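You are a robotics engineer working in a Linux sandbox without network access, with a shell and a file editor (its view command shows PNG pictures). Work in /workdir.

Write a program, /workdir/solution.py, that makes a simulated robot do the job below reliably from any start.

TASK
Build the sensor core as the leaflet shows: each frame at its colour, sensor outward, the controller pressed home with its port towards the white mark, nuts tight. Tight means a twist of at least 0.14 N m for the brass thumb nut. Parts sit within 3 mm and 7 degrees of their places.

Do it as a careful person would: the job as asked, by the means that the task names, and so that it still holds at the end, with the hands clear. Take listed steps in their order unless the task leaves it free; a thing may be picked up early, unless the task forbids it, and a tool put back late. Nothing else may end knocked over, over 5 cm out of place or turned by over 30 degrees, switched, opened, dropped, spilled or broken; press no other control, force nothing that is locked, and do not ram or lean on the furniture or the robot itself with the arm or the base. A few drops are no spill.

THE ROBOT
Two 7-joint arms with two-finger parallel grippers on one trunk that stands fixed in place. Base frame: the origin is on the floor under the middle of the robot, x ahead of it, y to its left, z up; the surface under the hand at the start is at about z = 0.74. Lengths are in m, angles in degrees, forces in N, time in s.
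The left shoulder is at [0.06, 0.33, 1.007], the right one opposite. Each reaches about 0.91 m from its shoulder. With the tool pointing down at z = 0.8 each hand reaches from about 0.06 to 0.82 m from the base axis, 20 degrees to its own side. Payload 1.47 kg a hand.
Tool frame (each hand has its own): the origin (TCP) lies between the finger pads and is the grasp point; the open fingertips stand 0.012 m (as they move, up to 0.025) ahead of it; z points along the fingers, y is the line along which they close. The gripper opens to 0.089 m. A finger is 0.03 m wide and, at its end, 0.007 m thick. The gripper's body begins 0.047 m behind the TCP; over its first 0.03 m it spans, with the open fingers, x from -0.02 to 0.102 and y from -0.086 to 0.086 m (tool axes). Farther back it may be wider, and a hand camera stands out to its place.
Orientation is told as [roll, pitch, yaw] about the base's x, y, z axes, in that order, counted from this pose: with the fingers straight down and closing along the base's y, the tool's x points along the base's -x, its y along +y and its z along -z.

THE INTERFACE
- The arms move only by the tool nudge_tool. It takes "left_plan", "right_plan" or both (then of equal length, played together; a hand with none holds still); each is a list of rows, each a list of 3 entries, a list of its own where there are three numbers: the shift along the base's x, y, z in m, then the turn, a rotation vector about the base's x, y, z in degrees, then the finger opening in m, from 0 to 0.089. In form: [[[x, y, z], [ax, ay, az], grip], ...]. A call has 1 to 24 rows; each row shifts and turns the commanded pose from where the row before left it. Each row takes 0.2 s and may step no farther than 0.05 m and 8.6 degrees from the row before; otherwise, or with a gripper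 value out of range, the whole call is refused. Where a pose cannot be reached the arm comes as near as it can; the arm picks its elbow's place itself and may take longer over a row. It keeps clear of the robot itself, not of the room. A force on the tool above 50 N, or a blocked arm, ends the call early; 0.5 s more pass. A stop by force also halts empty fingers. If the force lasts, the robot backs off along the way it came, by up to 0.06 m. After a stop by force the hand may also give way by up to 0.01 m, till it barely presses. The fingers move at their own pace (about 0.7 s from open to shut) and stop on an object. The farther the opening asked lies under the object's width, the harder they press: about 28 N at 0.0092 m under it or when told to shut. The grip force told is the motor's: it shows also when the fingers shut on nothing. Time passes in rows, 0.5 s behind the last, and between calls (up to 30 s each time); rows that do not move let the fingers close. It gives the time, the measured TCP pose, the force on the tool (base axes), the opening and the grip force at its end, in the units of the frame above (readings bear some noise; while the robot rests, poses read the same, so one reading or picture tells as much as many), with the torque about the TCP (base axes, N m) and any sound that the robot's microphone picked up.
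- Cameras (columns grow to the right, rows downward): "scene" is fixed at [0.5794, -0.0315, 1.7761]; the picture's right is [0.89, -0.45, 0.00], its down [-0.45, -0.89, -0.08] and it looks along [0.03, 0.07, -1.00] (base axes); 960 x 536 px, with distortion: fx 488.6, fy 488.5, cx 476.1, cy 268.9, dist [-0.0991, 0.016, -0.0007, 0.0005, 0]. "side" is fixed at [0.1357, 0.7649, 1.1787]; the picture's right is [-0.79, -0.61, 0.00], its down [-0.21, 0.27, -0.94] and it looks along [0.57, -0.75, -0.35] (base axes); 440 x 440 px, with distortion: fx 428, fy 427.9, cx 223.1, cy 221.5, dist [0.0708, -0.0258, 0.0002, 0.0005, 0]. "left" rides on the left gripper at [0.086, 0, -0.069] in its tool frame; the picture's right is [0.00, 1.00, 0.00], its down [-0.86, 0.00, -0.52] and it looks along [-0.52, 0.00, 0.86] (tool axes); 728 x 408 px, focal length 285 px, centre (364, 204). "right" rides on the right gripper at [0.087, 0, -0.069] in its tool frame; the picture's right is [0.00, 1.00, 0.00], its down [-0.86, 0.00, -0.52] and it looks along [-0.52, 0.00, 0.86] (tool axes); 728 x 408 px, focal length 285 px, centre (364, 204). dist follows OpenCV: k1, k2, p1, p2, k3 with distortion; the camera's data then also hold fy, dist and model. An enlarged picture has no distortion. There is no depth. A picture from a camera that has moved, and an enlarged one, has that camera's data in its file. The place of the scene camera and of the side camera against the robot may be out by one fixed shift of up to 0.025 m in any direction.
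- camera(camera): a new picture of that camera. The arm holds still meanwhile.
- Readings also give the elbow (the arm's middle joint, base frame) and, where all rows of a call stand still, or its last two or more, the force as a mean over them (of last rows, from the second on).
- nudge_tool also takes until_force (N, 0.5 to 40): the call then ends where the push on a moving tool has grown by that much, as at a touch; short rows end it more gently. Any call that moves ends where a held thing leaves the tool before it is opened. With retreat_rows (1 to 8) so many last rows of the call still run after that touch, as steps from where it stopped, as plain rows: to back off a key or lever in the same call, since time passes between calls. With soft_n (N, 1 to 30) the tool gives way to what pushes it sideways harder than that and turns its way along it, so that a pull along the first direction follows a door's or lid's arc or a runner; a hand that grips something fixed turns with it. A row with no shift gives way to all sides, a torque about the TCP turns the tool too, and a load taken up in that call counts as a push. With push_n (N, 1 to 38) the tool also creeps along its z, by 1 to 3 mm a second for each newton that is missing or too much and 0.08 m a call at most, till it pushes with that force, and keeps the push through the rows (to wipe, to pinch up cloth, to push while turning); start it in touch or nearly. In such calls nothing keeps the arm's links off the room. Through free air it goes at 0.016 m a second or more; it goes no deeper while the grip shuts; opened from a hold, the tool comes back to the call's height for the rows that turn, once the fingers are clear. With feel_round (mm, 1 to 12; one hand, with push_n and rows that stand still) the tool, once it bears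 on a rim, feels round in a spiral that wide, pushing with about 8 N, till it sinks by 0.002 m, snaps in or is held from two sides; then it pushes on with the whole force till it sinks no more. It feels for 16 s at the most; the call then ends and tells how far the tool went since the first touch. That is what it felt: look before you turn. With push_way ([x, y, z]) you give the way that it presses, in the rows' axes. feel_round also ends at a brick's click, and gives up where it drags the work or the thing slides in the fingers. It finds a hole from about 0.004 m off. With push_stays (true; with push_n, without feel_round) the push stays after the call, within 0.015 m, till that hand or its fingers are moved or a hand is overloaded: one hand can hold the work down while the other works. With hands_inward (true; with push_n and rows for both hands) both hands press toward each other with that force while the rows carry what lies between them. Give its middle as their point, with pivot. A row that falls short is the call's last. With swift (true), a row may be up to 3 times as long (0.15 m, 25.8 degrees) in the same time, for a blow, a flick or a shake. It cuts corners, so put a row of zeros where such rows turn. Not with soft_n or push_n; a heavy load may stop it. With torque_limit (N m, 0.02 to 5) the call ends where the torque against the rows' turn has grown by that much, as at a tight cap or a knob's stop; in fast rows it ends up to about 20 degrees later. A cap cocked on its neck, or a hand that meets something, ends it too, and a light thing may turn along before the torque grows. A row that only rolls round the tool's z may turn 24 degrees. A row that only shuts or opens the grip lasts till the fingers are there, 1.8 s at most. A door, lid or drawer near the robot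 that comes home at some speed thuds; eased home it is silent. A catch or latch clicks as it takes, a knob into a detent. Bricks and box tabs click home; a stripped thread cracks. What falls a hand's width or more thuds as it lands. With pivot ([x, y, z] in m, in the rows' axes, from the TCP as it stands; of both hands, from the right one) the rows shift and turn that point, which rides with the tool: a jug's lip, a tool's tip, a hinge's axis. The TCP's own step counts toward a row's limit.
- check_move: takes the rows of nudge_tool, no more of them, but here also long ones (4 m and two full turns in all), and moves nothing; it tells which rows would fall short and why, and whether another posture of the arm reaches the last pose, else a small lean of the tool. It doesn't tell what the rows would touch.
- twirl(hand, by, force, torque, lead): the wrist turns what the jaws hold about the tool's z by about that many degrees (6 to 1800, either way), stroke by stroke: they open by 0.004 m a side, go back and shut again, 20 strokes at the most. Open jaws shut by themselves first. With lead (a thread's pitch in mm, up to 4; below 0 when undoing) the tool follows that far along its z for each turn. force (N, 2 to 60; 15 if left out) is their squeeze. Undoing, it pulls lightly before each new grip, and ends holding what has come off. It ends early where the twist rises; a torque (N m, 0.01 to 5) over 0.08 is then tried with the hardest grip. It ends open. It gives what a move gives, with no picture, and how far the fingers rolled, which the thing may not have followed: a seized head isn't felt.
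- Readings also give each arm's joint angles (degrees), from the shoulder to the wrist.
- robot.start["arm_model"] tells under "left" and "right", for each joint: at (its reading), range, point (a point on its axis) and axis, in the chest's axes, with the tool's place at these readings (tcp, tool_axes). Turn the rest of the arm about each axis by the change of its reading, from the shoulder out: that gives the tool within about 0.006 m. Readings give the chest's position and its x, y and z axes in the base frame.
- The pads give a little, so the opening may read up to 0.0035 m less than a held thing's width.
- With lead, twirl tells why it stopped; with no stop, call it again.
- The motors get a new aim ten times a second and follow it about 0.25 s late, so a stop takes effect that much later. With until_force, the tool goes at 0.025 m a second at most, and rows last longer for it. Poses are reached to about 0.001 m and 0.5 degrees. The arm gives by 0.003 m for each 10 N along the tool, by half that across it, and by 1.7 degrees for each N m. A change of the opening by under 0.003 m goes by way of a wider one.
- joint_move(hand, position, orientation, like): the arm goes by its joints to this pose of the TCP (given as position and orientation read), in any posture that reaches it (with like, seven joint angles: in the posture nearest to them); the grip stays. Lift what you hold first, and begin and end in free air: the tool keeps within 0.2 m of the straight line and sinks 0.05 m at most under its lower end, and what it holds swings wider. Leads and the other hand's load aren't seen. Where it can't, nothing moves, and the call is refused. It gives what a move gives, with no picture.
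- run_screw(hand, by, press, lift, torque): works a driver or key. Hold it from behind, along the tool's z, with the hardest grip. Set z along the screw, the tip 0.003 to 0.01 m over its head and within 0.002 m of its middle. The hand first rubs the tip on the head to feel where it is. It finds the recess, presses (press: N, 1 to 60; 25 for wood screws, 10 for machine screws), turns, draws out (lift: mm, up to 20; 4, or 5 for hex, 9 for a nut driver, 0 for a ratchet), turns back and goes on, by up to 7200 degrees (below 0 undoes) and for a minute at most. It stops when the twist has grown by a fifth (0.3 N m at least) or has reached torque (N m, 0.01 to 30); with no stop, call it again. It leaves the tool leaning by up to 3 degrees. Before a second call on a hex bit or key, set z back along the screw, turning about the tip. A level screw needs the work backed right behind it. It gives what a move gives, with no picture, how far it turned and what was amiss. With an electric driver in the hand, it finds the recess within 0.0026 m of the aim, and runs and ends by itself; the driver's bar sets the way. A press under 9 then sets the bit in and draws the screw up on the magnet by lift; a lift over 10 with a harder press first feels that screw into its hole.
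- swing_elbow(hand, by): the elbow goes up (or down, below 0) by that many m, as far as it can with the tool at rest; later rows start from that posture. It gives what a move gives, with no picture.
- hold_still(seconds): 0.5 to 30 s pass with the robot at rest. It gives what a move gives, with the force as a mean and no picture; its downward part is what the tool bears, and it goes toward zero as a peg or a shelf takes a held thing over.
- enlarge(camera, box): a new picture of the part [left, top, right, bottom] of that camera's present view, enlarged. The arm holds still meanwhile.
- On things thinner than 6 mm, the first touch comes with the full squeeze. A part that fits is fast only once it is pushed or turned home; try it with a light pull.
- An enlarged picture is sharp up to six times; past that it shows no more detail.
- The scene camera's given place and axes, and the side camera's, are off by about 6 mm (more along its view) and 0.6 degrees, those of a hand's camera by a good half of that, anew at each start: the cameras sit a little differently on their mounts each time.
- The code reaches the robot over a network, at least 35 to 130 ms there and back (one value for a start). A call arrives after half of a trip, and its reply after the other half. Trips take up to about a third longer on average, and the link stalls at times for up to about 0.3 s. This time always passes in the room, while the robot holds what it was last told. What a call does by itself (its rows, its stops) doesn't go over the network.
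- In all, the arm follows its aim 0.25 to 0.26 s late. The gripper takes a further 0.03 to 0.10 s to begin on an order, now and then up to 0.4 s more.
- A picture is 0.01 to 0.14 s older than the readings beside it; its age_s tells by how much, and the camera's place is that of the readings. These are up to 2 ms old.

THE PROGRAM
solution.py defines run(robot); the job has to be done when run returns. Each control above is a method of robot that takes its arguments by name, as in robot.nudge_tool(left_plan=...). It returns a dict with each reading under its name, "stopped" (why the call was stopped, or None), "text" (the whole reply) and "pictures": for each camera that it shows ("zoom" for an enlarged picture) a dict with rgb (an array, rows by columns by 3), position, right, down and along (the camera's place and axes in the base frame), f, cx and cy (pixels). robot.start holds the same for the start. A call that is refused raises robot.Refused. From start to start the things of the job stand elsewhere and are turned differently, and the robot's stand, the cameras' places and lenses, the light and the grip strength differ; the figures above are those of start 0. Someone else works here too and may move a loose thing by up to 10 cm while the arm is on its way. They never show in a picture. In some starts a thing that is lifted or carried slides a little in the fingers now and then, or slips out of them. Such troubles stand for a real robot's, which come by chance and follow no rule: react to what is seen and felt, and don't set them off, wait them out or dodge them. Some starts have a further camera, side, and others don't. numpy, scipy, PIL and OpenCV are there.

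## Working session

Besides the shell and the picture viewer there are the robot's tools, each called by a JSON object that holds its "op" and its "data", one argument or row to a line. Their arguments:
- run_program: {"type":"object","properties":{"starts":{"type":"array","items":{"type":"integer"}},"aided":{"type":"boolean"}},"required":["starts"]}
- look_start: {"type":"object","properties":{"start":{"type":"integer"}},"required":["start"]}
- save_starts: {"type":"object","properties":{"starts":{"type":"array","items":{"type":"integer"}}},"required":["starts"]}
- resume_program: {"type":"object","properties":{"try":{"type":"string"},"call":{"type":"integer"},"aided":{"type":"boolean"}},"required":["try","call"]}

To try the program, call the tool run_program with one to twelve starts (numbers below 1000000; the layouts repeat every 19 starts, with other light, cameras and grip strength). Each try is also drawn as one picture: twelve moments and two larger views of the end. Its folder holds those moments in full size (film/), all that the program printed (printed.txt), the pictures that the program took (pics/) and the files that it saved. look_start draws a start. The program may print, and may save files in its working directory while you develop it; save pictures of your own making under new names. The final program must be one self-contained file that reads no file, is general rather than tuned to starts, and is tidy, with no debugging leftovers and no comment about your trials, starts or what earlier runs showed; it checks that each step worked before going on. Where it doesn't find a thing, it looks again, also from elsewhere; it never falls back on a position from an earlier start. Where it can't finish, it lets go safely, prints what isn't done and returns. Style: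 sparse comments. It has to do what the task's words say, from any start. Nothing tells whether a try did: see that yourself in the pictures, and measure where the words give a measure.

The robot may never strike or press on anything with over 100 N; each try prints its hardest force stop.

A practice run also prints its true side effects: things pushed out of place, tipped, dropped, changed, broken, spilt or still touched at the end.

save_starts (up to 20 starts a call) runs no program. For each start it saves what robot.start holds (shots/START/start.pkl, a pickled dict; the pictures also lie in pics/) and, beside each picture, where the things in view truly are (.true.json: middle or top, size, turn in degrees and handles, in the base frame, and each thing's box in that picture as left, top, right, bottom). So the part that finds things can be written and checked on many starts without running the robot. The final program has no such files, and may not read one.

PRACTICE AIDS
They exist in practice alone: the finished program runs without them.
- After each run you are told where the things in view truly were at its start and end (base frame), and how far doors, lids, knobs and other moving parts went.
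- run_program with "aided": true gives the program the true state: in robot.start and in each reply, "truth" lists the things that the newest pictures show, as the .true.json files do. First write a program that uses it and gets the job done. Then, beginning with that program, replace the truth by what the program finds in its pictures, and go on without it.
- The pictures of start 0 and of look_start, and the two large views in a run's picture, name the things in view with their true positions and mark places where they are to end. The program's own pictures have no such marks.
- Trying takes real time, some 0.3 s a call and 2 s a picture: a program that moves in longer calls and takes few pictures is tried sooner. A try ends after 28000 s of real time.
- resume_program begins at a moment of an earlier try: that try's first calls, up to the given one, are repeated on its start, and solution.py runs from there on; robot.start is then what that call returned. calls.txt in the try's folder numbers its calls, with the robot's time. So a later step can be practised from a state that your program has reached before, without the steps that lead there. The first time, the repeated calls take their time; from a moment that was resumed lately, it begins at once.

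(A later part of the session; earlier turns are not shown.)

```bash
cd /workdir && cat src/h_build.py
```

```text
# ---------------------------------------------------------------- building

TWISTS = 0.2, 0.175, 0.16


class Builder(Handler):
    def __init__(self, robot):
        super().__init__(robot)
        self.done = {}

    def watch(self, arm, thing, zoom):
        """A view of the core from the side, by the hand that is not at work."""
        eye, point, options = self.other(arm), thing.middle, []
        for azimuth, slant in product(range(50, 171, 15), (50, 62)):
            T = stance(point, eye.side * azimuth, 0.38, slant, 27)
            if eye.reaches(T) and (self.above_all(eye, T) == T).all() and (angles := eye.posture(T)) is not None:
                flat = abs(towards(eye.side * azimuth) @ arm.T[:3, 1])
                askew = 4 * max(0, 0.6 - flat) if thing.kind in FRAMES.values() else abs(flat - 0.75)
                cramped = 50 * max(0, 0.02 - eye.elbow_room(angles)) + max(0, abs(angles[0]) - 30) / 30
                options.append((abs(azimuth - 100) / 90 + abs(slant - 62) / 100 + askew + cramped, T))
        if not options:
            return []
        T = min(options, key=FIRST)[1]
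        if norm(eye.T[:3, 3] - T[:3, 3]) > 0.06:
            if eye.grip < OPEN:
                eye.fingers(OPEN)
            try:
                self.travel(eye, T)
            except Trouble:
                return []
        return [eye.view(zoom, arm.hand)]

    def views(self, arm, thing):
        zoom = np.vstack([around(thing.corners, 0.01), self.core.corners])
        return [arm.view(zoom), *self.watch(arm, thing, zoom)]

    def measure_core(self, views):
        kind = self.assembly()
        hiders = self.near(self.core.middle, 0.15, *(thing for thing in self.things if thing.seated))
        score, T = fit(kind.shape, self.core.T, views, LEVEL, hiders=hiders, reaches=(2.5, 1.6, 1.0, 0.6, 0.4))
        if score < 0.45:
            T = refined(kind, self.core.T, views, 0.012, range(-8, 9, 2), hiders).T
            score = agreement(kind.shape, T, views, hiders)
        note("core", round(score, 2), T, (T - self.core.T)[:3, 3] * 1e3)  #dbg
        self.core.measured = score > 0.35
        if not self.core.measured:
            snap("core", views, [Thing(kind, T)])  #dbg
            raise Trouble("the base is no longer where it was")
        self.move_core(T)

    def inspect(self, arm):
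        """Measures the held thing and the core from both hands."""
        thing, shape = arm.load, arm.load.kind.shape
        self.check_hold(arm)
        views = self.views(arm, thing)
        self.check_hold(arm)
        self.measure_core(views)
        hiders, axes = self.near(thing.middle, 0.15, thing), arm.T[:3, :3]
        pivot = apply(thing.T, np.array(arm.pinch.centre) * MM)
        fine = min(4, np.degrees(0.002 / shape.radius))
        score, T = 0, thing.T
        for turns, span in ((6, 0.012), (18, 0.02)):
            poses = [turned(thing.T, axes[:, 1] * fine * k, pivot) for k in range(-turns, turns + 1)]
            aside = thing.kind is not NUT or span > 0.015
            found = sweep(shape, poses, views, grid(span, 0.001, axes[:, 0] * aside, axes[:, 2]), 0.001, hiders, 2)
            score, T = max((fit(shape, P, views, (3 if aside else 0.15, 0.4, 3, 1, 4, 1), axes, pivot, hiders)
                            for P in (T, *(P for _, P in found))), key=FIRST)
            if score > 0.45:
                break
        note("in hand", round(score, 2), apply(inv(arm.T), apply(T, np.array(arm.pinch.centre) * MM)) * 1e3 - apply(inv(arm.T), pivot) * 1e3, rotvec(T[:3, :3] @ thing.T[:3, :3].T) @ axes)  #dbg
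        snap("held", views, [Thing(thing.kind, T), self.core])  #dbg
        if score < 0.35:
            raise Trouble(f"the {thing.kind.name} cannot be made out in the fingers")
        if thing.kind in FRAMES.values():
            T = faced(thing.kind, T, views, hiders, 0.15)
        if thing.kind is NUT and between(T[:3, 2], -axes[:, 2]) < 6:
            T = turned(T, np.degrees(np.cross(axes[:, 2], T[:3, 2])), apply(T, shape.middle))
        thing.T, arm.held = T, inv(arm.T) @ T
        for other in self.things:
            if thing.kind is CONTROLLER and other.kind is DECK:
                other.T = judged(DECK, other.T, views, [thing.body, self.core.body]).T

    def home(self, step, seat=None):
        """Where a part belongs; the controller goes by the deck, which has some play."""
        core = self.core.T
        if step.kind is CONTROLLER:
            core = next(thing.T for thing in self.things if thing.kind is DECK) @ inv(STEPS[2].seat)
        return core @ (step.seat if seat is None else seat)

    def sits(self, thing, step, high=1.8):
        """Whether the thing is in its place, or at most so many millimetres over it."""
        home = self.home(step)
        shift, turn = thing.middle - apply(home, thing.kind.shape.middle), (inv(home) @ thing.T)[:3, :3]
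        note("  off", shift * 1e3, between(turn[:, 2], EZ), wrap(heading(turn[:, 0]), thing.kind.period))  #dbg
        return (norm(shift[:2]) < 0.002 and -0.0025 < shift[2] < high * MM
                and between(turn[:, 2], EZ) < 6 and abs(wrap(heading(turn[:, 0]), thing.kind.period)) < 6)

    def bring(self, arm, step):
        """Carries the held part over its seat and returns the seat; None if it cannot go there as it is held."""
        for _ in range(3):
            target, held = self.target(hold_of(arm), arm.load, step), arm.held
            if target is None:
                return None
            self.travel(arm, lifted(self.core.T @ target[1] @ inv(held), step.entry * MM + 0.016))
            self.inspect(arm)
            corners = arm.load.kind.shape.corners
            if np.abs(apply(held, corners) - apply(arm.held, corners)).max() < 0.003:
                return target[1]
        raise Trouble(f"the {arm.load.kind.name} keeps shifting in the fingers")

    def feel_in(self, arm, goal, foot, entry, deep):
        """Lowers a part till it is `deep` in its fit, sliding about where it bears on the rim; the goal as felt."""
        tare, misses = arm.force, 0
        for _ in range(45):
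            shift, turn = arm.miss(goal, foot)
            push = arm.force - tare
            note("  feel", round((entry + shift[2]) * 1e3, 1), shift[:2] * -1e3, turn, push)  #dbg
            if entry + shift[2] > deep:
                return goal
            if push[2] > 2.5:
                misses, goal = misses + 1, shifted(goal, 0.07 * MM * push * (1, 1, 0))
            aside = 0.35 * MM * np.sqrt(max(0, misses - 3)) * towards(137.5 * misses)
            sink = -1.2 * MM if push[2] < 2.5 else 0 if push[2] < 6 else MM
            arm.steer((0.8 * (shift + aside) + 0.1 * MM * push) * (1, 1, 0) + EZ * sink, turn, foot)
            self.check_hold(arm)
        raise Trouble(f"the {arm.load.kind.name} does not go in")

    def slide_home(self, arm, goal, foot, tare):
        """Follows the fit down, giving way sideways, till the part bears on its seat."""
        stride = 0.009
        for _ in range(25):
            shift, turn = arm.miss(goal, foot)
            push = arm.force - tare
            note("  slide", round(shift[2] * 1e3, 1), shift[:2] * -1e3, turn, push)  #dbg
            if push[2] > (5 if shift[2] > -0.002 else 12) or shift[2] > 0.01:
                return
            down = np.clip(-shift[2] - 0.002, 0.0015, stride)
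            stopped = arm.steer((0.5 * shift + 0.12 * MM * push) * (1, 1, 0) - EZ * down, turn, foot,
                                int(down / 0.004) + 1, until_force=8)
            stride = 0.004 if stopped else min(2 * stride, 0.024)
            self.check_hold(arm)

    def peck(self, arm, goal, foot, entry, tare):
        """Sets the pins squarely on their sockets."""
        for _ in range(30):
            shift, turn = arm.miss(goal, foot)
            push = arm.force - tare
            note("  peck", round((entry + shift[2]) * 1e3, 1), shift[:2] * -1e3, turn, push)  #dbg
            if norm(shift[:2]) < 0.5 * MM and (push[2] > 2.5 or entry + shift[2] > 0.002):
                return
            arm.steer(0.7 * shift * (1, 1, 0) + EZ * (1.5 * MM if push[2] > 2 else -MM), turn, foot)

    def plug(self, arm, goal, foot, entry, tare):
        """Pushes the controller in till it snaps; begins anew a little to the side if the pins skid."""
        arm.heard = ""
        for count in range(6):
            spot = shifted(goal, 0.5 * MM * np.sqrt(count) * towards(137.5 * count))
            self.peck(arm, spot, foot, entry, tare)
            for _ in range(25):
                shift, turn = arm.miss(spot, foot)
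                push = arm.force - tare
                note("  plug", round((entry + shift[2]) * 1e3, 1), shift[:2] * -1e3, turn, push, arm.read("torque"))  #dbg
                if entry + shift[2] < 0.002 and (norm(shift[:2]) > 1.2 * MM or push[2] > 15):
                    break
                if push[2] > (14 if "snap" in arm.heard else 19) or shift[2] > 0.001:
                    return
                arm.steer(0.1 * MM * push * (1, 1, 0) - EZ * 0.002, turn, foot)
            arm.steer(EZ * 0.006, STILL, foot, 2)
            self.check_hold(arm)
        raise Trouble("the controller does not go in")

    def press(self, arm, home):
        """Presses the controller home with shut fingers."""
        goals = [tool(apply(home, np.array([-3, 0, 12.7]) * MM) + TIPS, heading(home[:3, 0]) + a) for a in (0, 180)]
        self.bear(arm, min(goals, key=lambda T: abs(arm.wrist(T) - arm.wrist(arm.T)) + 500 * (not arm.reaches(T))), 0, 22)
        self.let_up(arm)

    def start_nut(self, arm, goal, foot, entry, tare):
        """Lowers the nut over the rod's tip till it bears on the thread."""
        for _ in range(12):
            shift, turn = arm.miss(goal, foot)
            push = arm.force - tare
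            note("  nut", round((entry + shift[2]) * 1e3, 1), shift[:2] * -1e3, turn, push)  #dbg
            if entry + shift[2] > 0.007:
                break
            if push[2] > 4:
                return
            arm.steer((0.5 * shift + 0.1 * MM * push) * (1, 1, 0) - EZ * 0.001, turn, foot)
            self.check_hold(arm)
        raise Trouble("the nut missed its rod")

    def spin_down(self, arm, place):
        """Runs the nut down its rod; tells whether it has come to bear."""
        for _ in range(4):
            why = arm.call("twirl", hand=arm.name, by=900, force=15, lead=1, torque=0.06)["stopped"]
            note("twirl", arm.T, arm.wrist(arm.T), arm.readings.get("fingers rolled"), why)  #dbg
            arm.aim = arm.T
            arm.fingers(0.034)
            if why:
                break
            arm.settle(tool(place, split(arm.T)[1]))
        self.withdraw(arm, 0.034)
        return bool(why) and "nothing" not in why

    def wring(self, arm, torque):
        """Rolls the hand clockwise; tells whether the twist rose that far."""
        why = arm.play([[STILL.tolist(), (3 * arm.aim[:3, 2]).tolist(), arm.grip]] * 20, torque_limit=torque)
        note("wring", torque, arm.gap * 1e3, arm.force, arm.T, bool(why))  #dbg
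        return "torque" in (why or "")

    def tighten(self, arm, step):
        """Screws down the nut that is in the fingers; since they slip on its rim, they finish by pressing on its face."""
        nut, arm.load = arm.load, None
        nut.T = self.home(step)
        rim, face = (nut.T[:3, 3] + EZ * height for height in (arm.held[2, 3] + MM, 12.8 * MM + TIPS[2]))
        yaw = heading(rim - arm.shoulder) + 210
        self.core.measured = False
        if not self.spin_down(arm, rim):
            raise Trouble("the nut does not run down its rod")
        self.travel(arm, tool(rim, yaw))
        arm.settle(tool(rim, yaw))
        arm.fingers(0)
        tight = arm.holds and self.wring(arm, TWISTS[1])
        self.withdraw(arm, 0.034)
        for torque in TWISTS:
            self.bear(arm, tool(face, yaw), 0.004, 28)
            tight |= self.wring(arm, torque)
            self.let_up(arm)
            if tight:
                return
        raise Trouble("the nut is not tight")

    def insert(self, arm, step, seat):
        thing, entry = arm.load, step.entry * MM
        goal = self.home(step, seat) @ inv(arm.held)
        foot = apply(arm.held, (0, -0.03, 0) if thing.kind in FRAMES.values() else STILL)
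        arm.steer(*arm.miss(lifted(goal, entry + 0.003), foot), foot, 4, until_force=6)
        arm.settle(lifted(goal, entry + 0.002), foot)
        self.check_hold(arm)
        tare = arm.force
        if thing.kind is CONTROLLER:
            self.plug(arm, goal, foot, entry, tare)
        elif thing.kind is NUT:
            self.start_nut(arm, self.feel_in(arm, goal, foot, entry, 0.0032), foot, entry, tare)
            return self.tighten(arm, step)
        else:
            self.slide_home(arm, self.feel_in(arm, goal, foot, entry, min(0.003, entry - 0.0022)), foot, tare)
        self.release(arm)

    def confirm(self, arm, thing, step, high=1.8):
        """The views which show that the thing is in its place; it looks from other sides before it says no."""
        shape = thing.kind.shape
        for wrists in (None, ((60, 45), (170, 140, 300))):
            views = self.views(arm, thing) if wrists is None else [
                self.look(arm, thing.middle, side, 0.26, 35, around(self.core.corners, 0.015)) for side in wrists]
            self.measure_core(views)
            hiders = self.near(thing.middle, 0.15, thing)
            home = min((self.home(step, seat) for seat in step.seats()), key=lambda T: norm((T - thing.T)[:3, :3]))
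            (_, raised), = sweep(shape, [home], views, np.outer(np.arange(30) * MM, EZ), MM, hiders, 1)
            score, T = max((fit(shape, P, views, (1.5, 1.5, 2, 2, 2, 2), hiders=hiders) for P in (home, raised, thing.T)),
                           key=FIRST)
            note("confirm", round(score, 2), T)  #dbg
            snap("confirm", views, [Thing(thing.kind, T), self.core])  #dbg
            if score > 0.3:
                thing.T = T
                if self.sits(thing, step, high):
                    return views
        raise Trouble(f"the {thing.kind.name} is not in its place")

    def audit(self, arm, views):
        """Takes a part off the list of those done if it has been dislodged since."""
        for step, thing in list(self.done.items()):
            hiders = self.near(thing.middle, 0.15, thing)
            plain = sum(len(view.outline(*thing.body, hiders)[0]) for view in views) > 60
            if plain and fit(thing.kind.shape, thing.T, views, (1,) * 6, hiders=hiders)[0] < 0.27:
                note("DOUBT", thing)  #dbg
                try:
                    self.confirm(arm, thing, step)
                except Trouble as trouble:
                    print(f"Going back: {trouble}.")
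                    note("UNSEATED", thing, trouble)  #dbg
                    thing.seated, thing.fallen = False, True
                    del self.done[step]

    def begun(self, thing, step):
        """Whether a part that no hand holds is on its way into its place already."""
        if thing.kind is not NUT:
            return self.sits(thing, step, step.entry if thing.kind is CONTROLLER else 1.8)
        off = apply(inv(self.home(step)), thing.T[:3, 3])
        return norm(off[:2]) < 0.006 and -0.003 < off[2] < step.entry * MM and thing.T[2, 2] > 0.95

    def fetch(self, step):
        """Finds the part and lifts it, unless it is begun already; the hand for it, and the part."""
        thing = self.find(step.kind)
        begun = self.begun(thing, step)
        if begun and thing.kind is not NUT:
            return self.nearest(thing.middle), thing
        if begun:
            thing.T = lifted(self.home(step), thing.T[2, 3] - self.home(step)[2, 3])
        grasp = self.choose(thing, step, detours=not begun)
        self.pick(thing, grasp)
        if begun:
            self.tighten(grasp.arm, step)
        else:
            self.lift(grasp.arm)
        return grasp.arm, thing

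    def attempt(self, step):
        """One go at a part, from wherever it now is; tells whether it is in."""
        arm = next((arm for arm in self.arms if arm.load), None)
        if not self.core.measured:
            eye = self.other(arm) if arm else self.nearest(self.core.middle)
            self.find_core(eye)
            self.park(eye)
        arm, thing = (arm, arm.load) if arm else self.fetch(step)
        arm.heard = ""
        if arm.load:
            seat = self.bring(arm, step)
            if seat is None:
                self.regrip(arm, step)
                return False
            self.insert(arm, step, seat)
        if thing.kind is CONTROLLER:
            self.confirm(arm, thing, step, step.entry + 1)
            if "snap" not in arm.heard or not self.sits(thing, step, 0.8):
                self.press(arm, self.home(step))
        views = self.confirm(arm, thing, step)
        thing.seated, thing.fallen = True, False
        self.audit(arm, views)
        self.done[step] = thing
        return True

    def free(self, arm, lay_down):
        """Gets a hand clear of the work; it lets go of what does not come free."""
        arm.aim = arm.T
        if arm.load:
            try:
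                self.check_hold(arm)
                self.lift(arm)
                self.rise(arm)
                return lay_down(arm.load) and self.set_down(arm)
            except Trouble as trouble:
                print(f"Also, {trouble}.")
            if arm.load and arm.load.corners[:, 2].min() > self.ceiling() - 0.01:
                return
        if not arm.parked:
            arm.load = None
            self.withdraw(arm, max(arm.grip, arm.gap + RELEASE * (not arm.grip)))
            self.park(arm)

    def recover(self, lay_down):
        for arm in sorted(self.arms, key=lambda arm: arm.load is not None):
            try:
                self.free(arm, lay_down)
            except Trouble as trouble:
                print(f"Also, {trouble}.")

    def persist(self, action, *arguments, tries=4):
        """Repeats an action till it goes through; a part is gripped anew after every second failure."""
        self.tried, self.missed = [], []
        for count in range(tries):
            for arm in self.arms if count % 8 == 0 else ():
                arm.balked = []
            try:
                if action(*arguments) is not False:
                    return
            except Trouble as trouble:
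                print(f"Trying again: {trouble}.")
                note("TROUBLE", trouble)  #dbg
                self.recover(lambda thing: thing is self.core
                             or count % 2 and (count > 5 or thing.kind not in FRAMES.values()))
        raise Lost("trying again did not help")

    def prepare(self):
        self.persist(self.survey)
        seen, arm = self.core.T, self.nearest(self.core.middle)
        self.persist(self.calibrate, arm)
        self.align_scene(seen)
        self.persist(self.sort_frames)
        self.persist(self.place_core, arm)
        self.persist(self.calibrate, self.other(arm))

    def left(self):
        return [step for step in STEPS if step not in self.done]

    def build(self):
        for _ in range(len(STEPS) + 6):
            for step in self.left()[:1]:
                note("==== step", step.kind.name)  #dbg
                if not any(thing.fallen for thing in self.things):
                    self.persist(self.remember)
                self.persist(self.attempt, step, tries=24)

    def finish(self):
        """Lays down whatever is still held and takes both hands away."""
        for _ in range(2):
            self.recover(lambda thing: True)


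def run(robot):
    builder = Builder(robot)
    begin(builder)  #dbg
    try:
        builder.prepare()
        only(builder)  #dbg
        builder.build()
    except (Lost, robot.Refused) as why:
        print(f"Stopped: {why}.")
    try:
        builder.finish()
    except robot.Refused as why:
        print(f"The hands are not parked: {why}.")
    left = ", ".join(step.kind.name for step in builder.left())
    print(f"Not done: {left}." if left else "The sensor core is built.")
```

```bash
cd /workdir && ./lg 040_start20 | sed -n 228,390p | cut -c1-230 | grep -v "snap\|at grasp\|gripped\|lifted"
```

```text
828 #598 DROPPED [1 0.0127] 0
828 #598 TROUBLE the post slipped out of the fingers
834 #608 trace [529.0 -69.0 750.0] 0.472
844 #614 located <post (596.4,-46.8,748.1|54.8 t0.6) s0.67> 0.59 from [<post (577.5,-44.1,773.0|69.6) s0.59> <post (574.3,-43.8,765.0|72.4) s0.55> <post (573.2,-43.6,790.0|73.0) s0.51>] was <post (529.0,-69.0,750.0|0.0) s1.00>
844 #614   off [78.4 -53.5 0.41] 1.11e-05 -0.338
844 #614 grasp right 15 0 w17.8 (596.0,-46.8,833.1|144.8 t180.0)
850 #618 before pick 0.58 [-0.09 0.06 -0.00]
874 #634 core 0.54 (529.6,-59.1,740.0|-125.0) [0.33 -0.35 0.00]
874 #634 in hand 0.57 [0.94 -0.13 -0.68] [-0.63 -0.59 -0.37]
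901 #658 core 0.44 (529.2,-59.1,740.0|-124.7) [-0.40 -0.04 0.00]
901 #658 confirm 0.58 (517.4,6.9,748.3|-35.1 t0.5)
901 #658   off [0.26 0.90 0.64] 0.507 -0.317
901 #658 DOUBT <post (595.5,-47.1,747.9|55.6 t0.4) s0.81>
906 #663 core 0.52 (529.3,-59.1,740.0|-124.8) [0.13 0.05 0.00]
906 #663 confirm 0.07 (595.5,-50.3,768.4|55.3 t3.1)
922 #670 core 0.56 (529.6,-58.7,740.0|-124.7) [0.27 0.41 0.00]
922 #670 confirm 0.08 (595.7,-47.2,751.2|55.2 t0.6)
922 #670 UNSEATED <post (595.9,-46.6,747.9|55.6 t0.4) s0.81> the post is not in its place
922 #670 [real 586 cpu 51] ==== step post
928 #677 trace [529.0 -72.0 750.0] 0.416
938 #683 located <post (541.3,-124.3,748.5|54.7 t0.3) s0.73> 0.76 from [<post (525.7,-113.9,773.0|62.3) s0.55> <post (531.4,-117.5,765.0|48.3) s0.51> <post (522.8,-110.5,798.0|52.1) s0.44>] was <post (529.0,-72.0,750.0|0.0) s0.81>
938 #683   off [-53.8 -77.2 0.80] 1.71e-06 -0.561
938 #683 grasp right 13 0 w17.8 (541.2,-124.0,833.5|54.7 t180.0)
943 #687 before pick 0.709 [0.42 0.58 -0.00]
964 #701 core 0.6 (529.4,-59.0,740.0|-124.8) [-0.19 -0.28 0.00]
964 #701 in hand 0.53 [-1.1 -0.35 0.97] [-0.10 -0.01 -0.10]
988 #724 core 0.54 (529.3,-59.0,740.0|-124.9) [-0.08 -0.01 -0.00]
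988 #724 confirm 0.62 (595.8,-46.9,747.8|55.7 t0.4)
988 #724   off [0.74 0.50 0.10] 0.442 0.557
988 #724 DOUBT <post (540.5,-125.3,747.8|-125.2 t1.0) s0.82>
992 #729 core 0.55 (529.3,-59.0,740.0|-124.9) [-0.06 -0.02 -0.00]
992 #729 confirm 0.06 (541.3,-124.5,746.9|-124.8 t0.7)
1005 #736 core 0.58 (529.5,-59.0,740.0|-125.0) [0.19 -0.03 0.00]
1005 #736 confirm 0.12 (542.1,-124.7,752.1|-124.8 t1.6)
1005 #736 UNSEATED <post (540.6,-125.3,747.8|-125.2 t1.0) s0.82> the post is not in its place
1005 #736 [real 637 cpu 56] ==== step post
1009 #743 trace [529.0 -72.0 750.0] 0.424
1017 #749 tumbling <post (598.0,-47.6,748.3|55.2 t1.9) s0.65> 0.56
1017 #749 located <post (596.5,-47.7,748.1|55.0 t0.9) s0.72> 0.67 from [<post (577.9,-44.5,773.0|71.0) s0.61> <post (573.7,-43.9,765.0|72.8) s0.54> <post (573.0,-43.8,790.0|73.6) s0.52>] was <post (529.0,-72.0,750.0|0.0) s0.82>
1017 #749   off [54.9 77.1 0.39] 3.73e-05 0.027
1017 #749 grasp right 13 0 w17.8 (596.0,-47.4,833.1|145.0 t180.0)
1029 #753 before pick 0.802 [-0.78 0.38 -0.00]
1051 #767 core 0.62 (529.5,-58.9,740.0|-124.9) [0.08 0.08 0.00]
1051 #767 in hand 0.47 [0.80 -0.33 -0.28] [-0.62 -0.83 -0.26]
1075 #789 core 0.58 (529.5,-58.8,740.0|-124.9) [-0.04 0.13 -0.00]
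1075 #789 confirm 0.63 (541.0,-124.3,747.9|-35.2 t0.7)
1075 #789   off [0.03 0.39 0.16] 0.668 -0.263
1075 #789 DOUBT <post (596.0,-46.7,747.8|55.7 t0.4) s0.73>
1079 #794 core 0.56 (529.4,-58.7,740.0|-124.8) [-0.12 0.07 0.00]
1079 #794 confirm 0.09 (594.9,-48.0,770.0|55.2 t0.8)
1094 #801 core 0.58 (529.6,-58.8,740.0|-124.8) [0.23 -0.02 0.00]
1094 #801 confirm 0.09 (597.8,-46.6,749.8|55.6 t1.5)
1094 #801 UNSEATED <post (596.1,-46.5,747.8|55.8 t0.4) s0.73> the post is not in its place
1094 #801 [real 700 cpu 65] ==== step post
1100 #808 trace [529.0 -71.0 750.0] 0.431
1109 #814 tumbling <post (541.8,-123.7,747.6|55.6 t0.3) s0.60> 0.53
1109 #814 located <post (541.8,-123.7,747.6|55.6 t0.3) s0.60> 0.53 from [<post (526.3,-114.7,765.0|69.3) s0.55> <post (518.8,-107.4,790.0|147.6) s0.51> <post (522.7,-112.8,773.0|76.8) s0.50>] was <post (529.0,-71.0,750.0|0.0) s0.7
1118 #817 tumbling <post (546.8,-17.2,773.1|122.3 t57.5) s0.37> 0.33
1118 #817 located <post (563.9,-27.2,778.2|114.1 t63.4) s0.45> 0.33 from [<post (511.1,-65.7,773.0|94.9) s0.46> <post (504.9,-62.2,790.0|82.7) s0.38> <post (513.4,-66.4,765.0|27.0) s0.38>] was <post (529.0,-71.0,750.0|0.0) s0.73>
1130 #820 located <post (520.3,-108.6,799.9|50.1 t0.5) s0.26> 0.22 from [<post (510.3,-100.7,815.0|55.9) s0.46> <post (519.2,-107.5,798.0|49.8) s0.44> <post (513.3,-102.4,823.0|53.2) s0.36>] was <post (529.0,-71.0,750.0|0.0) s0.73
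1130 #820 trace [652.0 -128.0 750.0] 0.321
1140 #826 located <post (609.5,-111.6,748.3|69.8 t89.6) s0.81> 0.8 from [<post (610.2,-111.8,748.9|69.7 t90.0) s0.72> <post (629.3,-118.8,748.9|69.7 t90.0) s0.37>] was <post (652.0,-128.0,750.0|0.0) s0.73>
1140 #826   off [53.9 -79.2 -41.1] 90 14.6
1140 #826 grasp right 247 89 w17.8 (626.5,-117.9,777.0|159.8 t159.0)
1156 #830 before pick 0.804 [0.93 -0.02 0.00]
1186 #843 stop right stopped in row 12 (right hand): the force on the tool changed by as much as was asked; the commanded pose now lies on the row's line, as far along as the tool got [0.00 -0.30 0.30]
1186 #843 laid [-0.00 -0.00 0.00] [0.16 -0.18 -0.00] [0.00 -0.30 0.30]
1201 #852 located <post (359.9,-20.4,740.6|-164.4 t0.3) s0.86> 0.81 from [<post (360.0,-20.4,739.9|-165.3 t0.2) s0.82>] was <post (360.0,-20.1,739.9|-164.1 t0.2) s0.81>
1201 #852   off [-235.2 26.8 -7.1] 1.91e-06 -39.7
1201 #852 grasp right 6 0 w17.8 (359.8,-20.2,825.6|-164.4 t180.0)
1206 #856 before pick 0.858 [-0.31 -0.05 -0.00]
1231 #872 core 0.64 (529.4,-59.1,740.0|-124.9) [-0.22 -0.33 0.00]
1231 #872 in hand 0.47 [1.1 -0.51 0.03] [-0.47 -0.91 -0.47]
1258 #897 core 0.65 (529.4,-59.6,740.0|-125.6) [-0.00 -0.49 0.00]
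1258 #897 confirm 0.58 (595.3,-47.8,748.4|54.8 t0.4)
1258 #897   off [0.18 1.2 0.68] 0.398 0.392
1258 #897 [real 822 cpu 100] ==== step post
1275 #911 located <post (440.2,-310.4,748.0|-7.9 t0.2) s0.89> 0.81 from [<post (440.1,-310.1,748.0|-8.3) s0.84>] was <post (439.9,-309.9,748.0|-6.0) s0.60>
1275 #911   off [-23.6 -239.8 0.26] 0 27.8
1275 #911 grasp right 1 0 w17.8 (440.2,-310.2,833.0|82.1 t180.0)
1279 #915 before pick 0.911 [-0.44 0.46 -0.00]
1293 #925 DROPPED [0.487 0] 0
1293 #925 TROUBLE the post slipped out of the fingers
1297 #934 trace [326.0 -468.0 750.0] 0.206
1301 #937 trace [439.0 -346.0 750.0] 0.105
1307 #943 located <post (439.6,-310.7,747.6|79.0 t0.2) s0.82> 0.78 from [<post (439.6,-310.5,748.0|78.8) s0.76> <post (442.1,-312.8,740.0|80.2) s0.53> <post (449.5,-318.9,748.0|95.2) s0.43>] was <post (439.0,-346.0,750.0|0.0) s1.0
1307 #943   off [-24.2 -240.1 -0.07] 0 24.6
1307 #943 grasp right 1 0 w17.8 (439.6,-310.5,832.6|79.0 t180.0)
1311 #947 before pick 0.905 [0.02 0.32 0.00]
1333 #961 core 0.64 (529.5,-59.9,740.0|-125.3) [0.16 -0.35 0.00]
1333 #961 in hand 0.49 [1.5 -0.33 -1.7] [-1.0 -1.0 -0.21]
1358 #983 core 0.62 (528.8,-60.1,740.0|-124.7) [-0.74 -0.20 0.00]
1358 #983 confirm 0.63 (463.2,-71.4,748.0|55.0 t0.4)
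1358 #983   off [-0.15 0.87 0.35] 0.417 -0.255
1358 #983 [real 876 cpu 102] ==== step blue frame
1377 #997 located <blue frame (479.5,95.0,785.6|26.5 t91.3) s0.77> 0.63 from [<blue frame (479.6,95.2,785.6|26.7 t90.1) s0.76>] was <blue frame (483.8,94.4,785.6|26.6 t90.1) s0.60>
```

```bash
cd /workdir && cat src/f_bench.py
```

```text
# ---------------------------------------------------------------- finding things

AREA = (0.58, 0.02), (0.33, 0.55)
WANTED = {BASE: 1, RACK: 1, STAND: 1, TOP: 1, DECK: 1, BATTERY: 1, MOTOR: 1, CONTROLLER: 1, NUT: 4}


def ball(middle, radius):
    return middle + np.vstack([np.eye(3), -np.eye(3)]) * radius


def around(points, margin):
    return np.vstack([points + shift for shift in ball(0, margin)])


def traces(before, after, size):
    """Up to four places where the table has gained a thing of about that size, the plainest first."""
    x, y = np.meshgrid(np.arange(0.17, 0.93, MM), np.arange(-0.55, 0.59, MM))
    points = np.dstack([x, y, np.full_like(x, TABLE + 0.01)])
    old, new = (sample(view.tones, view.project(points)) for view in (before, after))
    change, present = (np.linalg.norm(np.dstack(slopes(image, 1.3)), axis=-1) for image in (new - old, new))
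    beside_arms = (x > 0.27) | (np.abs(y - 0.07) < 0.44)
    gain = cv2.GaussianBlur(beside_arms * ramp(np.minimum(change, present), 0.015, 0.05), (0, 0), 0.5 * size / MM)
    for _ in range(4):
        place = points[np.unravel_index(gain.argmax(), gain.shape)]
        note("trace", place * 1e3, float(gain.max()))  #dbg
        if gain.max() > 0.03:
            yield place
        gain[np.linalg.norm(points - place, axis=-1) < 1.5 * size + 0.01] = 0


class Bench:
    """What lies where, and how the arms get about among it."""

    def __init__(self, robot):
        readings = dict(robot.start)
        self.robot, self.arms = robot, [Arm(robot, readings, name) for name in ("left", "right")]
        self.things, self.phantoms, self.scene_shift = [], [], np.zeros(3)
        self.core, self.before, self.doubts = None, None, 0

    def other(self, arm):
        return self.arms[arm is self.arms[0]]

    def nearest(self, point):
        return min(self.arms, key=lambda arm: norm(arm.shoulder - point))

    def loose(self, kind):
        return [thing for thing in self.things if thing.kind is kind and not thing.seated]

    def near(self, point, reach, *but):
        return [thing.body for thing in self.things
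                if thing not in but and norm(thing.middle - point) < reach + thing.kind.shape.radius]

    def clearance(self, points, *but):
        """How near the points come to any thing, up to 30 mm."""
        least = 0.03
        for thing in self.things:
            close = points[np.linalg.norm(points - thing.middle, axis=1) < thing.kind.shape.radius + least]
            if thing not in but and len(close):
                least = min(least, thing.kind.shape.gap(apply(inv(thing.T), close)))
        return least

    def ceiling(self, *but):
        """The height at which one passes over everything that is not in a hand."""
        but = (*but, *(arm.load for arm in self.arms))
        return max([TABLE + ROD_TIP * MM, *(t.corners[:, 2].max() for t in self.things if t not in but)]) + 0.022

    def above_all(self, arm, T):
        """The pose raised till the hand and its load pass over everything."""
        points = apply(T, arm.hand[0].corners)
        if arm.load:
            points = np.vstack([points, apply(T @ arm.held, arm.load.kind.shape.corners)])
        return lifted(T, max(0, self.ceiling() - points[:, 2].min()))

    def rise(self, arm):
        top = self.above_all(arm, arm.aim)
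        if top[2, 3] - arm.aim[2, 3] > 0.003:
            arm.move(top, step=0.02 if arm.load else 0.035)
            self.check_hold(arm)

    def glide(self, arm, goal):
        """Goes along the straight line, over everything."""
        return arm.move(*(self.above_all(arm, T) for T in arm.line(arm.aim, goal, 0.035)))

    def cross(self, arm, goal, splits=3):
        """Goes by the joints, in halves where the hand would sag or the elbow would near the wall."""
        now, angles = arm.read("joint angles"), arm.posture(goal)
        if angles is None:
            return self.glide(arm, goal)
        path = np.linspace(now, angles, 11)
        poses, rooms = [arm.linkage.forward(a)[0] for a in path], [arm.elbow_room(a) for a in path]
        sags = [self.above_all(arm, T)[2, 3] - T[2, 3] for T in poses]
        if splits and (max(sags) > sags[0] + 0.007 or min(rooms) < min(rooms[0], rooms[-1], 0.003) - 0.001):
            line = [arm.aim, *arm.line(arm.aim, goal, 0.005)]
            half = line[len(line) // 2]
            half = self.above_all(arm, half if norm((wrist_point(half) - arm.shoulder)[:2]) > 0.19 else poses[5])
            return self.cross(arm, half, splits - 1) or self.cross(arm, goal, splits - 1)
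        try:
            return arm.swing(goal, angles)
        except self.robot.Refused:
            note("refused", arm.name, arm.T, goal)  #dbg
            return self.glide(arm, goal)

    def travel(self, arm, goal):
        """Up, across and carefully down."""
        self.rise(arm)
        over = self.above_all(arm, goal)
        stopped = self.cross(arm, over)
        if not stopped and over[2, 3] - goal[2, 3] > 0.003:
            stopped = arm.move(goal, step=0.01, until_force=8)
        shift, turn = arm.miss(goal, np.zeros(3))
        if stopped or norm(shift) > 0.012 or norm(turn) > 3:
            note("short", shift * 1e3, turn, arm.read("joint angles"), arm.wrist(goal), arm.stretch(goal), stopped)  #dbg
            arm.aim = arm.T
            self.check_hold(arm)
            arm.balked.append(goal)
            raise Trouble(f"the {arm.name} hand did not get there")

    def check_hold(self, arm):
        """Keeps track of the held thing; one that has gone is looked for under the last stretch of its way."""
        thing = arm.load
        if thing and arm.holds:
            thing.T = arm.T @ arm.held
        elif thing:
            thing.T = shifted(thing.T, (arm.T @ arm.held - thing.T)[:3, 3] / 2)
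            thing.measured, thing.fallen, thing.score, arm.load = False, True, 1.0, None
            if not self.on_core(thing):
                thing.T = lifted(thing.T, TABLE - thing.corners[:, 2].min())
            raise Trouble(f"the {thing.kind.name} slipped out of the fingers")

    def on_core(self, thing):
        return self.core is not None and np.abs(apply(inv(self.core.T), thing.middle)[:2]).max() < 0.06

    def off_core(self, thing):
        """Whether a thing seen on the table has room there beside the base."""
        inner = thing.middle + 0.6 * (apply(thing.T, thing.kind.shape.skin) - thing.middle)
        return self.core is None or not self.on_core(thing) and BASE.shape.gap(apply(inv(self.core.T), inner)) > -0.002

    def park(self, arm):
        if not arm.parked:
            self.travel(arm, arm.home)

    def stances(self, arm, point, wrists, distance, slant, **style):
        """The poses, with these windings of the wrist, from which the arm can look at the point."""
        for more, wrist in product((0, 12, 24), wrists):
            T = stance(point, heading(arm.shoulder - point) + arm.side * wrist, distance, slant + more, **style)
            if arm.reaches(T) and arm.reaches(self.above_all(arm, T)):
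                yield self.above_all(arm, T)

    def look(self, arm, point, wrists, distance, slant, zoom=None, **style):
        T = next(self.stances(arm, point, wrists, distance, slant, **style), None)
        if T is None:
            T = next(self.stances(arm, point, range(35, 320, 15), distance + 0.08, slant + 6), None)
        if T is None:
            raise Trouble(f"the {arm.name} hand cannot look there")
        self.park(self.other(arm))
        self.travel(arm, T)
        return arm.view(zoom)

    def overview(self):
        for arm in self.arms:
            self.park(arm)
        picture = self.robot.start["pictures"]["scene"]
        whole = View(picture, shifted(camera_pose(picture), self.scene_shift))
        tiles = []
        for (x0, x1), (y0, y1) in product(((0.24, 0.62), (0.53, 0.91)), ((-0.56, -0.12), (-0.2, 0.24), (0.16, 0.6))):
            box = zoom_box(whole.project(np.c_[rect(x0, x1, y0, y1), [TABLE] * 4]), whole.size)
            tiles.append(self.robot.enlarge(camera="scene", box=box)["pictures"]["zoom"])
        keep("overview", tiles=tiles)  #dbg
        return stitched(tiles, whole.camera)

    def remember(self):
        """Keeps a view of the table by which to tell where a thing has fallen."""
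        self.before = self.overview()

    def lookouts(self):
        """Views of the whole table: from above, and then from either hand."""
        yield self.overview(), *AREA
        for wrists, x, y in product(((50, 70), (300, 280)), (0.44, 0.68), (-0.12, -0.34, 0.12, 0.36)):
            point = np.array([x, y, TABLE])
            yield self.look(self.nearest(point), point, wrists, 0.36, 22, ball(point, 0.17)), point[:2], 0.17

    def is_new(self, thing, *but):
        """Whether a sighting is within reach, and neither a thing that is known already nor a part of one."""
        if norm((thing.middle - self.nearest(thing.middle).shoulder)[:2]) > 0.82 and thing.kind.pinches:
            return False
        for other in self.things + self.phantoms:
            if other in but:
                continue
            if other.kind is thing.kind and norm(other.middle - thing.middle) < 0.016:
                return False
            shape = other.kind.shape
            inside = np.abs(apply(inv(other.T), thing.middle) - shape.middle) < shape.corners.max(0) - shape.middle
            if other in self.things and not other.measured and other.kind is not STAND and inside[:2].all():
                return False
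        return True

    def notice(self, kind, view, centre, span, rests=None):
        missing = WANTED.get(kind, 4 if kind is POSTS else 1) - sum(thing.kind is kind for thing in self.things)
        keep = 2 * missing + (8 if kind.shape.radius < 0.085 else 2)
        for thing in search(kind, view, centre, span, rests, keep) if missing else ():
            if missing and thing.score > 0.4 and self.is_new(thing) and self.off_core(thing):
                note("noticed", thing)  #dbg
                self.things.append(thing)
                missing -= 1

    def review(self, view, point, *but):
        """Corrects the places of the things near a point that were only seen from afar."""
        for thing in self.things:
            if not thing.measured and thing not in but and norm(thing.middle - point) < 0.13 + thing.kind.shape.radius:
                better = refined(thing.kind, thing.T, [view], 0.015, (-2, 0, 2), self.near(thing.middle, 0.06, thing))
                if better.score > 0.5:
                    thing.T, thing.measured = better.T, True

    def aspects(self, arm, thing):
        """Windings of the wrist for two looks at a thing, and their slant; a frame is never seen edge-on."""
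        if thing.kind not in FRAMES.values() or abs(thing.T[2, 2]) > 0.7:
            more = 80 * (self.doubts % 3)
            return np.add((55, 40, 75), more), np.add((140, 120, 300, 312), more) % 360, 24
        first = 30 + (arm.side * (heading(thing.T[:3, 2]) + 45 - heading(arm.shoulder - thing.middle)) - 30) % 90
        return (first, first + 12, first - 12), (first + 90, first + 75, (first + 270) % 360, first + 180), 44

    def guesses(self, thing, view):
        """Where a picture shows that the thing may be: where it was, under that, or somewhere near."""
        kind, point = thing.kind, thing.middle
        hiders = self.near(point, 0.2, thing)
        turns = [a + b for a in (0, 180)[:1 + (kind.period == 360)] for b in (-4, 0, 4)]
        falls = np.arange(0, thing.corners[:, 2].min() - TABLE, 0.02) if self.on_core(thing) else []
        known = [refined(kind, lifted(thing.T, -fall), [view], 0.02, turns, hiders) for fall in (0, *falls[1:])]
        found = search(kind, view, point, 0.02, kind.rests, 1, hiders) if kind is NUT else []
        if max(guess.score for guess in known + found) < (0.75 if thing.fallen else 0.55):
            found += search(kind, view, point, 0.13, kind.rests, 3, hiders)
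        return known + [guess for guess in found if self.off_core(guess)]

    def landings(self, thing, view):
        """How a picture shows that a fallen thing may lie at its place, on the table or on what stands there."""
        kind, point = thing.kind, thing.middle
        top = max([TABLE, *(apply(T, shape.corners)[:, 2].max() for shape, T in self.near(point, 0, thing))])
        rests = [lifted(rest, height) for rest in kind.rests for height in np.arange(0, top - TABLE + 0.01, 0.025)]
        return search(kind, view, point, 0.02 + kind.shape.radius / 2, rests, 2, self.near(point, 0.2, thing))

    def has_room(self, seen, views, *but):
        """Whether a sighting is neither deep in the table nor in a loose part that the pictures still show."""
        others = (other for other in self.things if other not in but and other.kind.pinches and not other.seated
                  and max(sunk(seen, [other.body]), sunk(other, [seen.body])) > 0.005)
        return sunk(seen, []) < 0.005 and all(judged(other.kind, other.T, views).edges < 0.5 for other in others)

    def examine(self, thing, before, wide, guesses):
        """The best of some guesses at one spot, by a second look from another side."""
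        middle = guesses[0].middle
        arm = self.nearest(middle)
        _, wrists, slant = self.aspects(arm, guesses[0])
        close = self.look(arm, middle, wrists, 0.26, slant, around(guesses[0].corners, 0.035 if thing.fallen else 0.02))
        views, hiders = [wide, close], self.near(middle, 0.1, thing)
        _, best = max((resolved(guess, views, hiders) for guess in guesses[:8]), key=FIRST)
        best = hunted(best, views, hiders) if best.edges < 0.5 else best
        if thing.fallen and not sure(best) and best.score > 0.3 and best.kind.shape.radius < 0.05:
            note("tumbling", best, round(best.edges, 2))  #dbg
            best = tumbled(best, views, hiders)
        best = oriented(best, views, hiders)
        if best.kind in FRAMES.values():
            best.T = way_up(best, before, views)
        best.score *= self.has_room(best, views, thing)
        note("located", best, round(best.edges, 2), "from", guesses[:3], "was", thing)  #dbg
        snap("close", views, [best])  #dbg
        return best

    def sightings(self, thing, before, guessing, expected):
        """What close looks show of a thing; a poor match counts only just where the thing is expected."""
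        arm, point, found = self.nearest(thing.middle), thing.middle, []
        wrists, _, slant = self.aspects(arm, thing)
        wide = self.look(arm, point, wrists, 0.3, slant, ball(point, thing.kind.shape.radius + 0.11))
        self.review(wide, point, thing)
        guesses = sorted((guess for guess in guessing(thing, wide) if guess.score > 0.25 and self.is_new(guess, thing)),
                         key=lambda guess: -guess.score)
        snap("wide", [wide], guesses[:1], [thing])  #dbg
        for _ in range(3):
            if guesses and not any(map(sure, found)):
                here = [guess for guess in guesses if norm(guess.middle - guesses[0].middle) < 0.03]
                guesses = [guess for guess in guesses if guess not in here]
                found.append(self.examine(thing, before, wide, here))
        return [seen for seen in found
                if sure(seen) or expected and merit(seen) > 0.2 and norm((seen.middle - point)[:2]) < 0.03]

    def locate(self, thing):
        """Measures a thing from two sides, also if it has moved or fallen; tells whether it is there."""
        found, T = [], thing.T
        for place in traces(self.before, self.overview(), thing.kind.shape.radius) if thing.fallen else ():
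            thing.T = pose(p=place)
            found += self.sightings(thing, T, self.landings, True)
            if any(map(sure, found)):
                break
        else:
            thing.T = T
            found += self.sightings(thing, T, self.guesses, thing.measured)
        if thing.measured and not (found or thing.fallen):
            thing.fallen = True
            return self.locate(thing)
        if found:
            best = max(found, key=merit)
            thing.T, thing.score, thing.measured = levelled(best), max(best.score, 0.6), True
            thing.fallen = thing.fallen and not sure(best)
        self.doubts = 0 if any(map(sure, found)) else self.doubts + 1
        return bool(found)

    def find(self, kind):
        """A loose thing of that kind, measured from close by; one that is on the core comes first."""
        lookouts = self.lookouts()
        while True:
            for thing in sorted(self.loose(kind), key=lambda t: (not self.on_core(t), -t.score)):
                if self.locate(thing):
                    return thing
                self.things.remove(thing)
                self.phantoms.append(thing)
            lookout = next(lookouts, None)
            if lookout is None:
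                phantoms, self.phantoms = self.phantoms, []
                raise (Trouble if phantoms else Lost)(f"the {kind.name} is nowhere to be seen")
            self.notice(kind, *lookout, kind.stable if kind is TOP else kind.rests)

    def move_core(self, T):
        back, aloof = inv(self.core.T), (self.core, *(arm.load for arm in self.arms))
        for thing in self.things:
            if thing not in aloof and (thing.seated or thing.measured and self.on_core(thing)):
                thing.T = T @ back @ thing.T
        self.core.T = pose(rz(heading(T[:3, 0])), (*T[:2, 3], TABLE))

    def assembly(self):
        """The core as it stands, as one kind of thing; the frames have too much play to go by."""
        shape, back = Shape(), inv(self.core.T)
        shape.marks = BASE.shape.marks
        for thing in self.things:
            if thing.seated:
                edges = len(shape.rows)
                shape.include(thing.kind.shape, back @ thing.T)
                if thing.kind not in (BASE, POSTS, TOP):
                    del shape.rows[edges:]
        return Kind("base", shape, 360, [np.eye(4)])

    def find_core(self, arm):
        """Looks for the core where it stood, and all over the table if it is gone."""
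        kind, middle = self.assembly(), self.core.middle - EZ * 0.025
        wide = self.look(arm, middle, (55, 40), 0.36, 22, ball(middle, 0.2))
        guesses = [refined(kind, self.core.T, [wide], 0.035, (-3, 0, 3), step=0.002)]
        lookouts = chain([(wide, middle[:2], 0.14)], self.lookouts())
        while max(guess.score for guess in guesses) < 0.5:
            lookout = next(lookouts, None)
            if lookout is None:
                raise Lost("the base is nowhere to be seen")
            guesses += search(kind, *lookout)
        self.move_core(max(guesses, key=lambda guess: guess.score).T)
        self.core.measured, self.core.fallen = True, False
        note("core found", self.core, [g.score for g in guesses])  #dbg

    def calibrate(self, arm):
        """Finds how the hand's camera really sits, and where the base really is."""
        self.find_core(arm)
        middle, views = self.core.middle - EZ * 0.025, []
        for wrist, distance, slant, off_axis, aside in ((45, 0.27, 14, 24, 22), (95, 0.36, 38, 22, -18),
                                                        (160, 0.27, 12, 12, 0), (230, 0.3, 20, 26, 20),
                                                        (280, 0.28, 30, 12, -22), (310, 0.38, 36, 24, 0)):
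            wrists = [wrist + (a if wrist > 180 else -a) for a in (0, 20, 40, 60, 80)] + [50, 305]
            views.append(self.look(arm, middle, wrists, distance, slant, around(self.core.corners, 0.008),
                                   off_axis=off_axis, aside=aside))
        change, T = calibrate(BASE.shape, self.core.T, views)
        scores = [agreement(BASE.shape, T, [view]) for view in views]
        note("calibrated", arm.name, change, T, np.round(scores, 2))  #dbg
        snap("calib", views, [Thing(BASE, T)])  #dbg
        if min(scores) < 0.45:
            raise Trouble(f"the {arm.name} camera does not agree with itself")
        arm.mount = arm.mount @ change
        self.move_core(T)

    def survey(self):
        """Finds the base and all that is in plain sight."""
        for view, centre, span in self.lookouts():
            for kind in WANTED:
                self.notice(kind, view, centre, span)
            if all(self.loose(kind) for kind in (BASE, STAND, RACK)):
                break
        else:
            raise Lost("the base, the posts or the frames are nowhere to be seen")
        (self.core,), (stand,), (rack,) = (self.loose(kind) for kind in (BASE, STAND, RACK))
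        self.core.seated = self.core.measured = True
        self.things += [Thing(POSTS, stand.T @ at(24, y, 8), 0.6) for y in (72, 24, -24, -72)]
        slots = [rack.T @ at(0, y, 45.8) @ pose(rot(EX * 90)) for y in SLOTS]
        self.things += [Thing(kind, T, 0.6) for kind, T in zip(FRAMES.values(), slots)]
        snap("survey", [view], self.things)  #dbg

    def align_scene(self, seen):
        """Corrects what the fixed camera showed by the base's true place, and learns how far the table goes."""
        shift = (self.core.T - seen)[:3, 3] * (1, 1, 0)
        if norm(shift) < 0.035:
            self.scene_shift = shift
            for thing in self.things:
                if thing is not self.core:
                    thing.T = shifted(thing.T, shift)
        right = self.arms[1]
        right.wall = min(right.wall, *(thing.middle[1] - 0.15 for thing in self.things if thing.score >= 0.6))

    def sort_frames(self):
        """Tells which frame stands in which slot of the rack."""
        frames = [thing for thing in self.things if thing.kind in FRAMES.values()]
        (rack,) = self.loose(RACK)
        middle = np.mean([frame.middle for frame in frames], 0)
        views = [self.look(self.nearest(middle), middle, wrists, 0.34, 36, ball(middle, 0.12))
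                 for wrists in ((45, 60), (110, 90, 300))]
        found = refined(RACK, rack.T, views, 0.02, (-2, 0, 2), [frame.body for frame in frames])
        if found.score < 0.4:
            found = max([found, *search(RACK, views[0], middle[:2], 0.13)], key=lambda thing: thing.score)
        note("rack", found)  #dbg
        back = inv(rack.T)
        for thing in (rack, *frames):
            thing.T, thing.measured = found.T @ back @ thing.T, True
        options = []
        for frame in frames:
            hiders = self.near(middle, 0.1, frame)
            (_, T), = sweep(frame.kind.shape, [frame.T], views, grid(0.006, 0.001), 0.001, hiders, 1)
            frame.T = fit(frame.kind.shape, T, views, FREE, hiders=hiders)[1]
            ways = [(kind, faced(kind, frame.T, views, hiders, 0)) for kind in FRAMES.values()]
            options.append([Thing(kind, T, tint(kind.shape, T, views, hiders)) for kind, T in ways])
        orders = ([row[k] for row, k in zip(options, order)] for order in permutations(range(4)))
        for frame, seen in zip(frames, max(orders, key=lambda order: sum(seen.score for seen in order))):
            frame.kind, frame.T = seen.kind, seen.T
        note("frames", frames, [np.round([t.score for t in row], 2) for row in options])  #dbg
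        snap("frames", views, [*frames, rack])  #dbg
```

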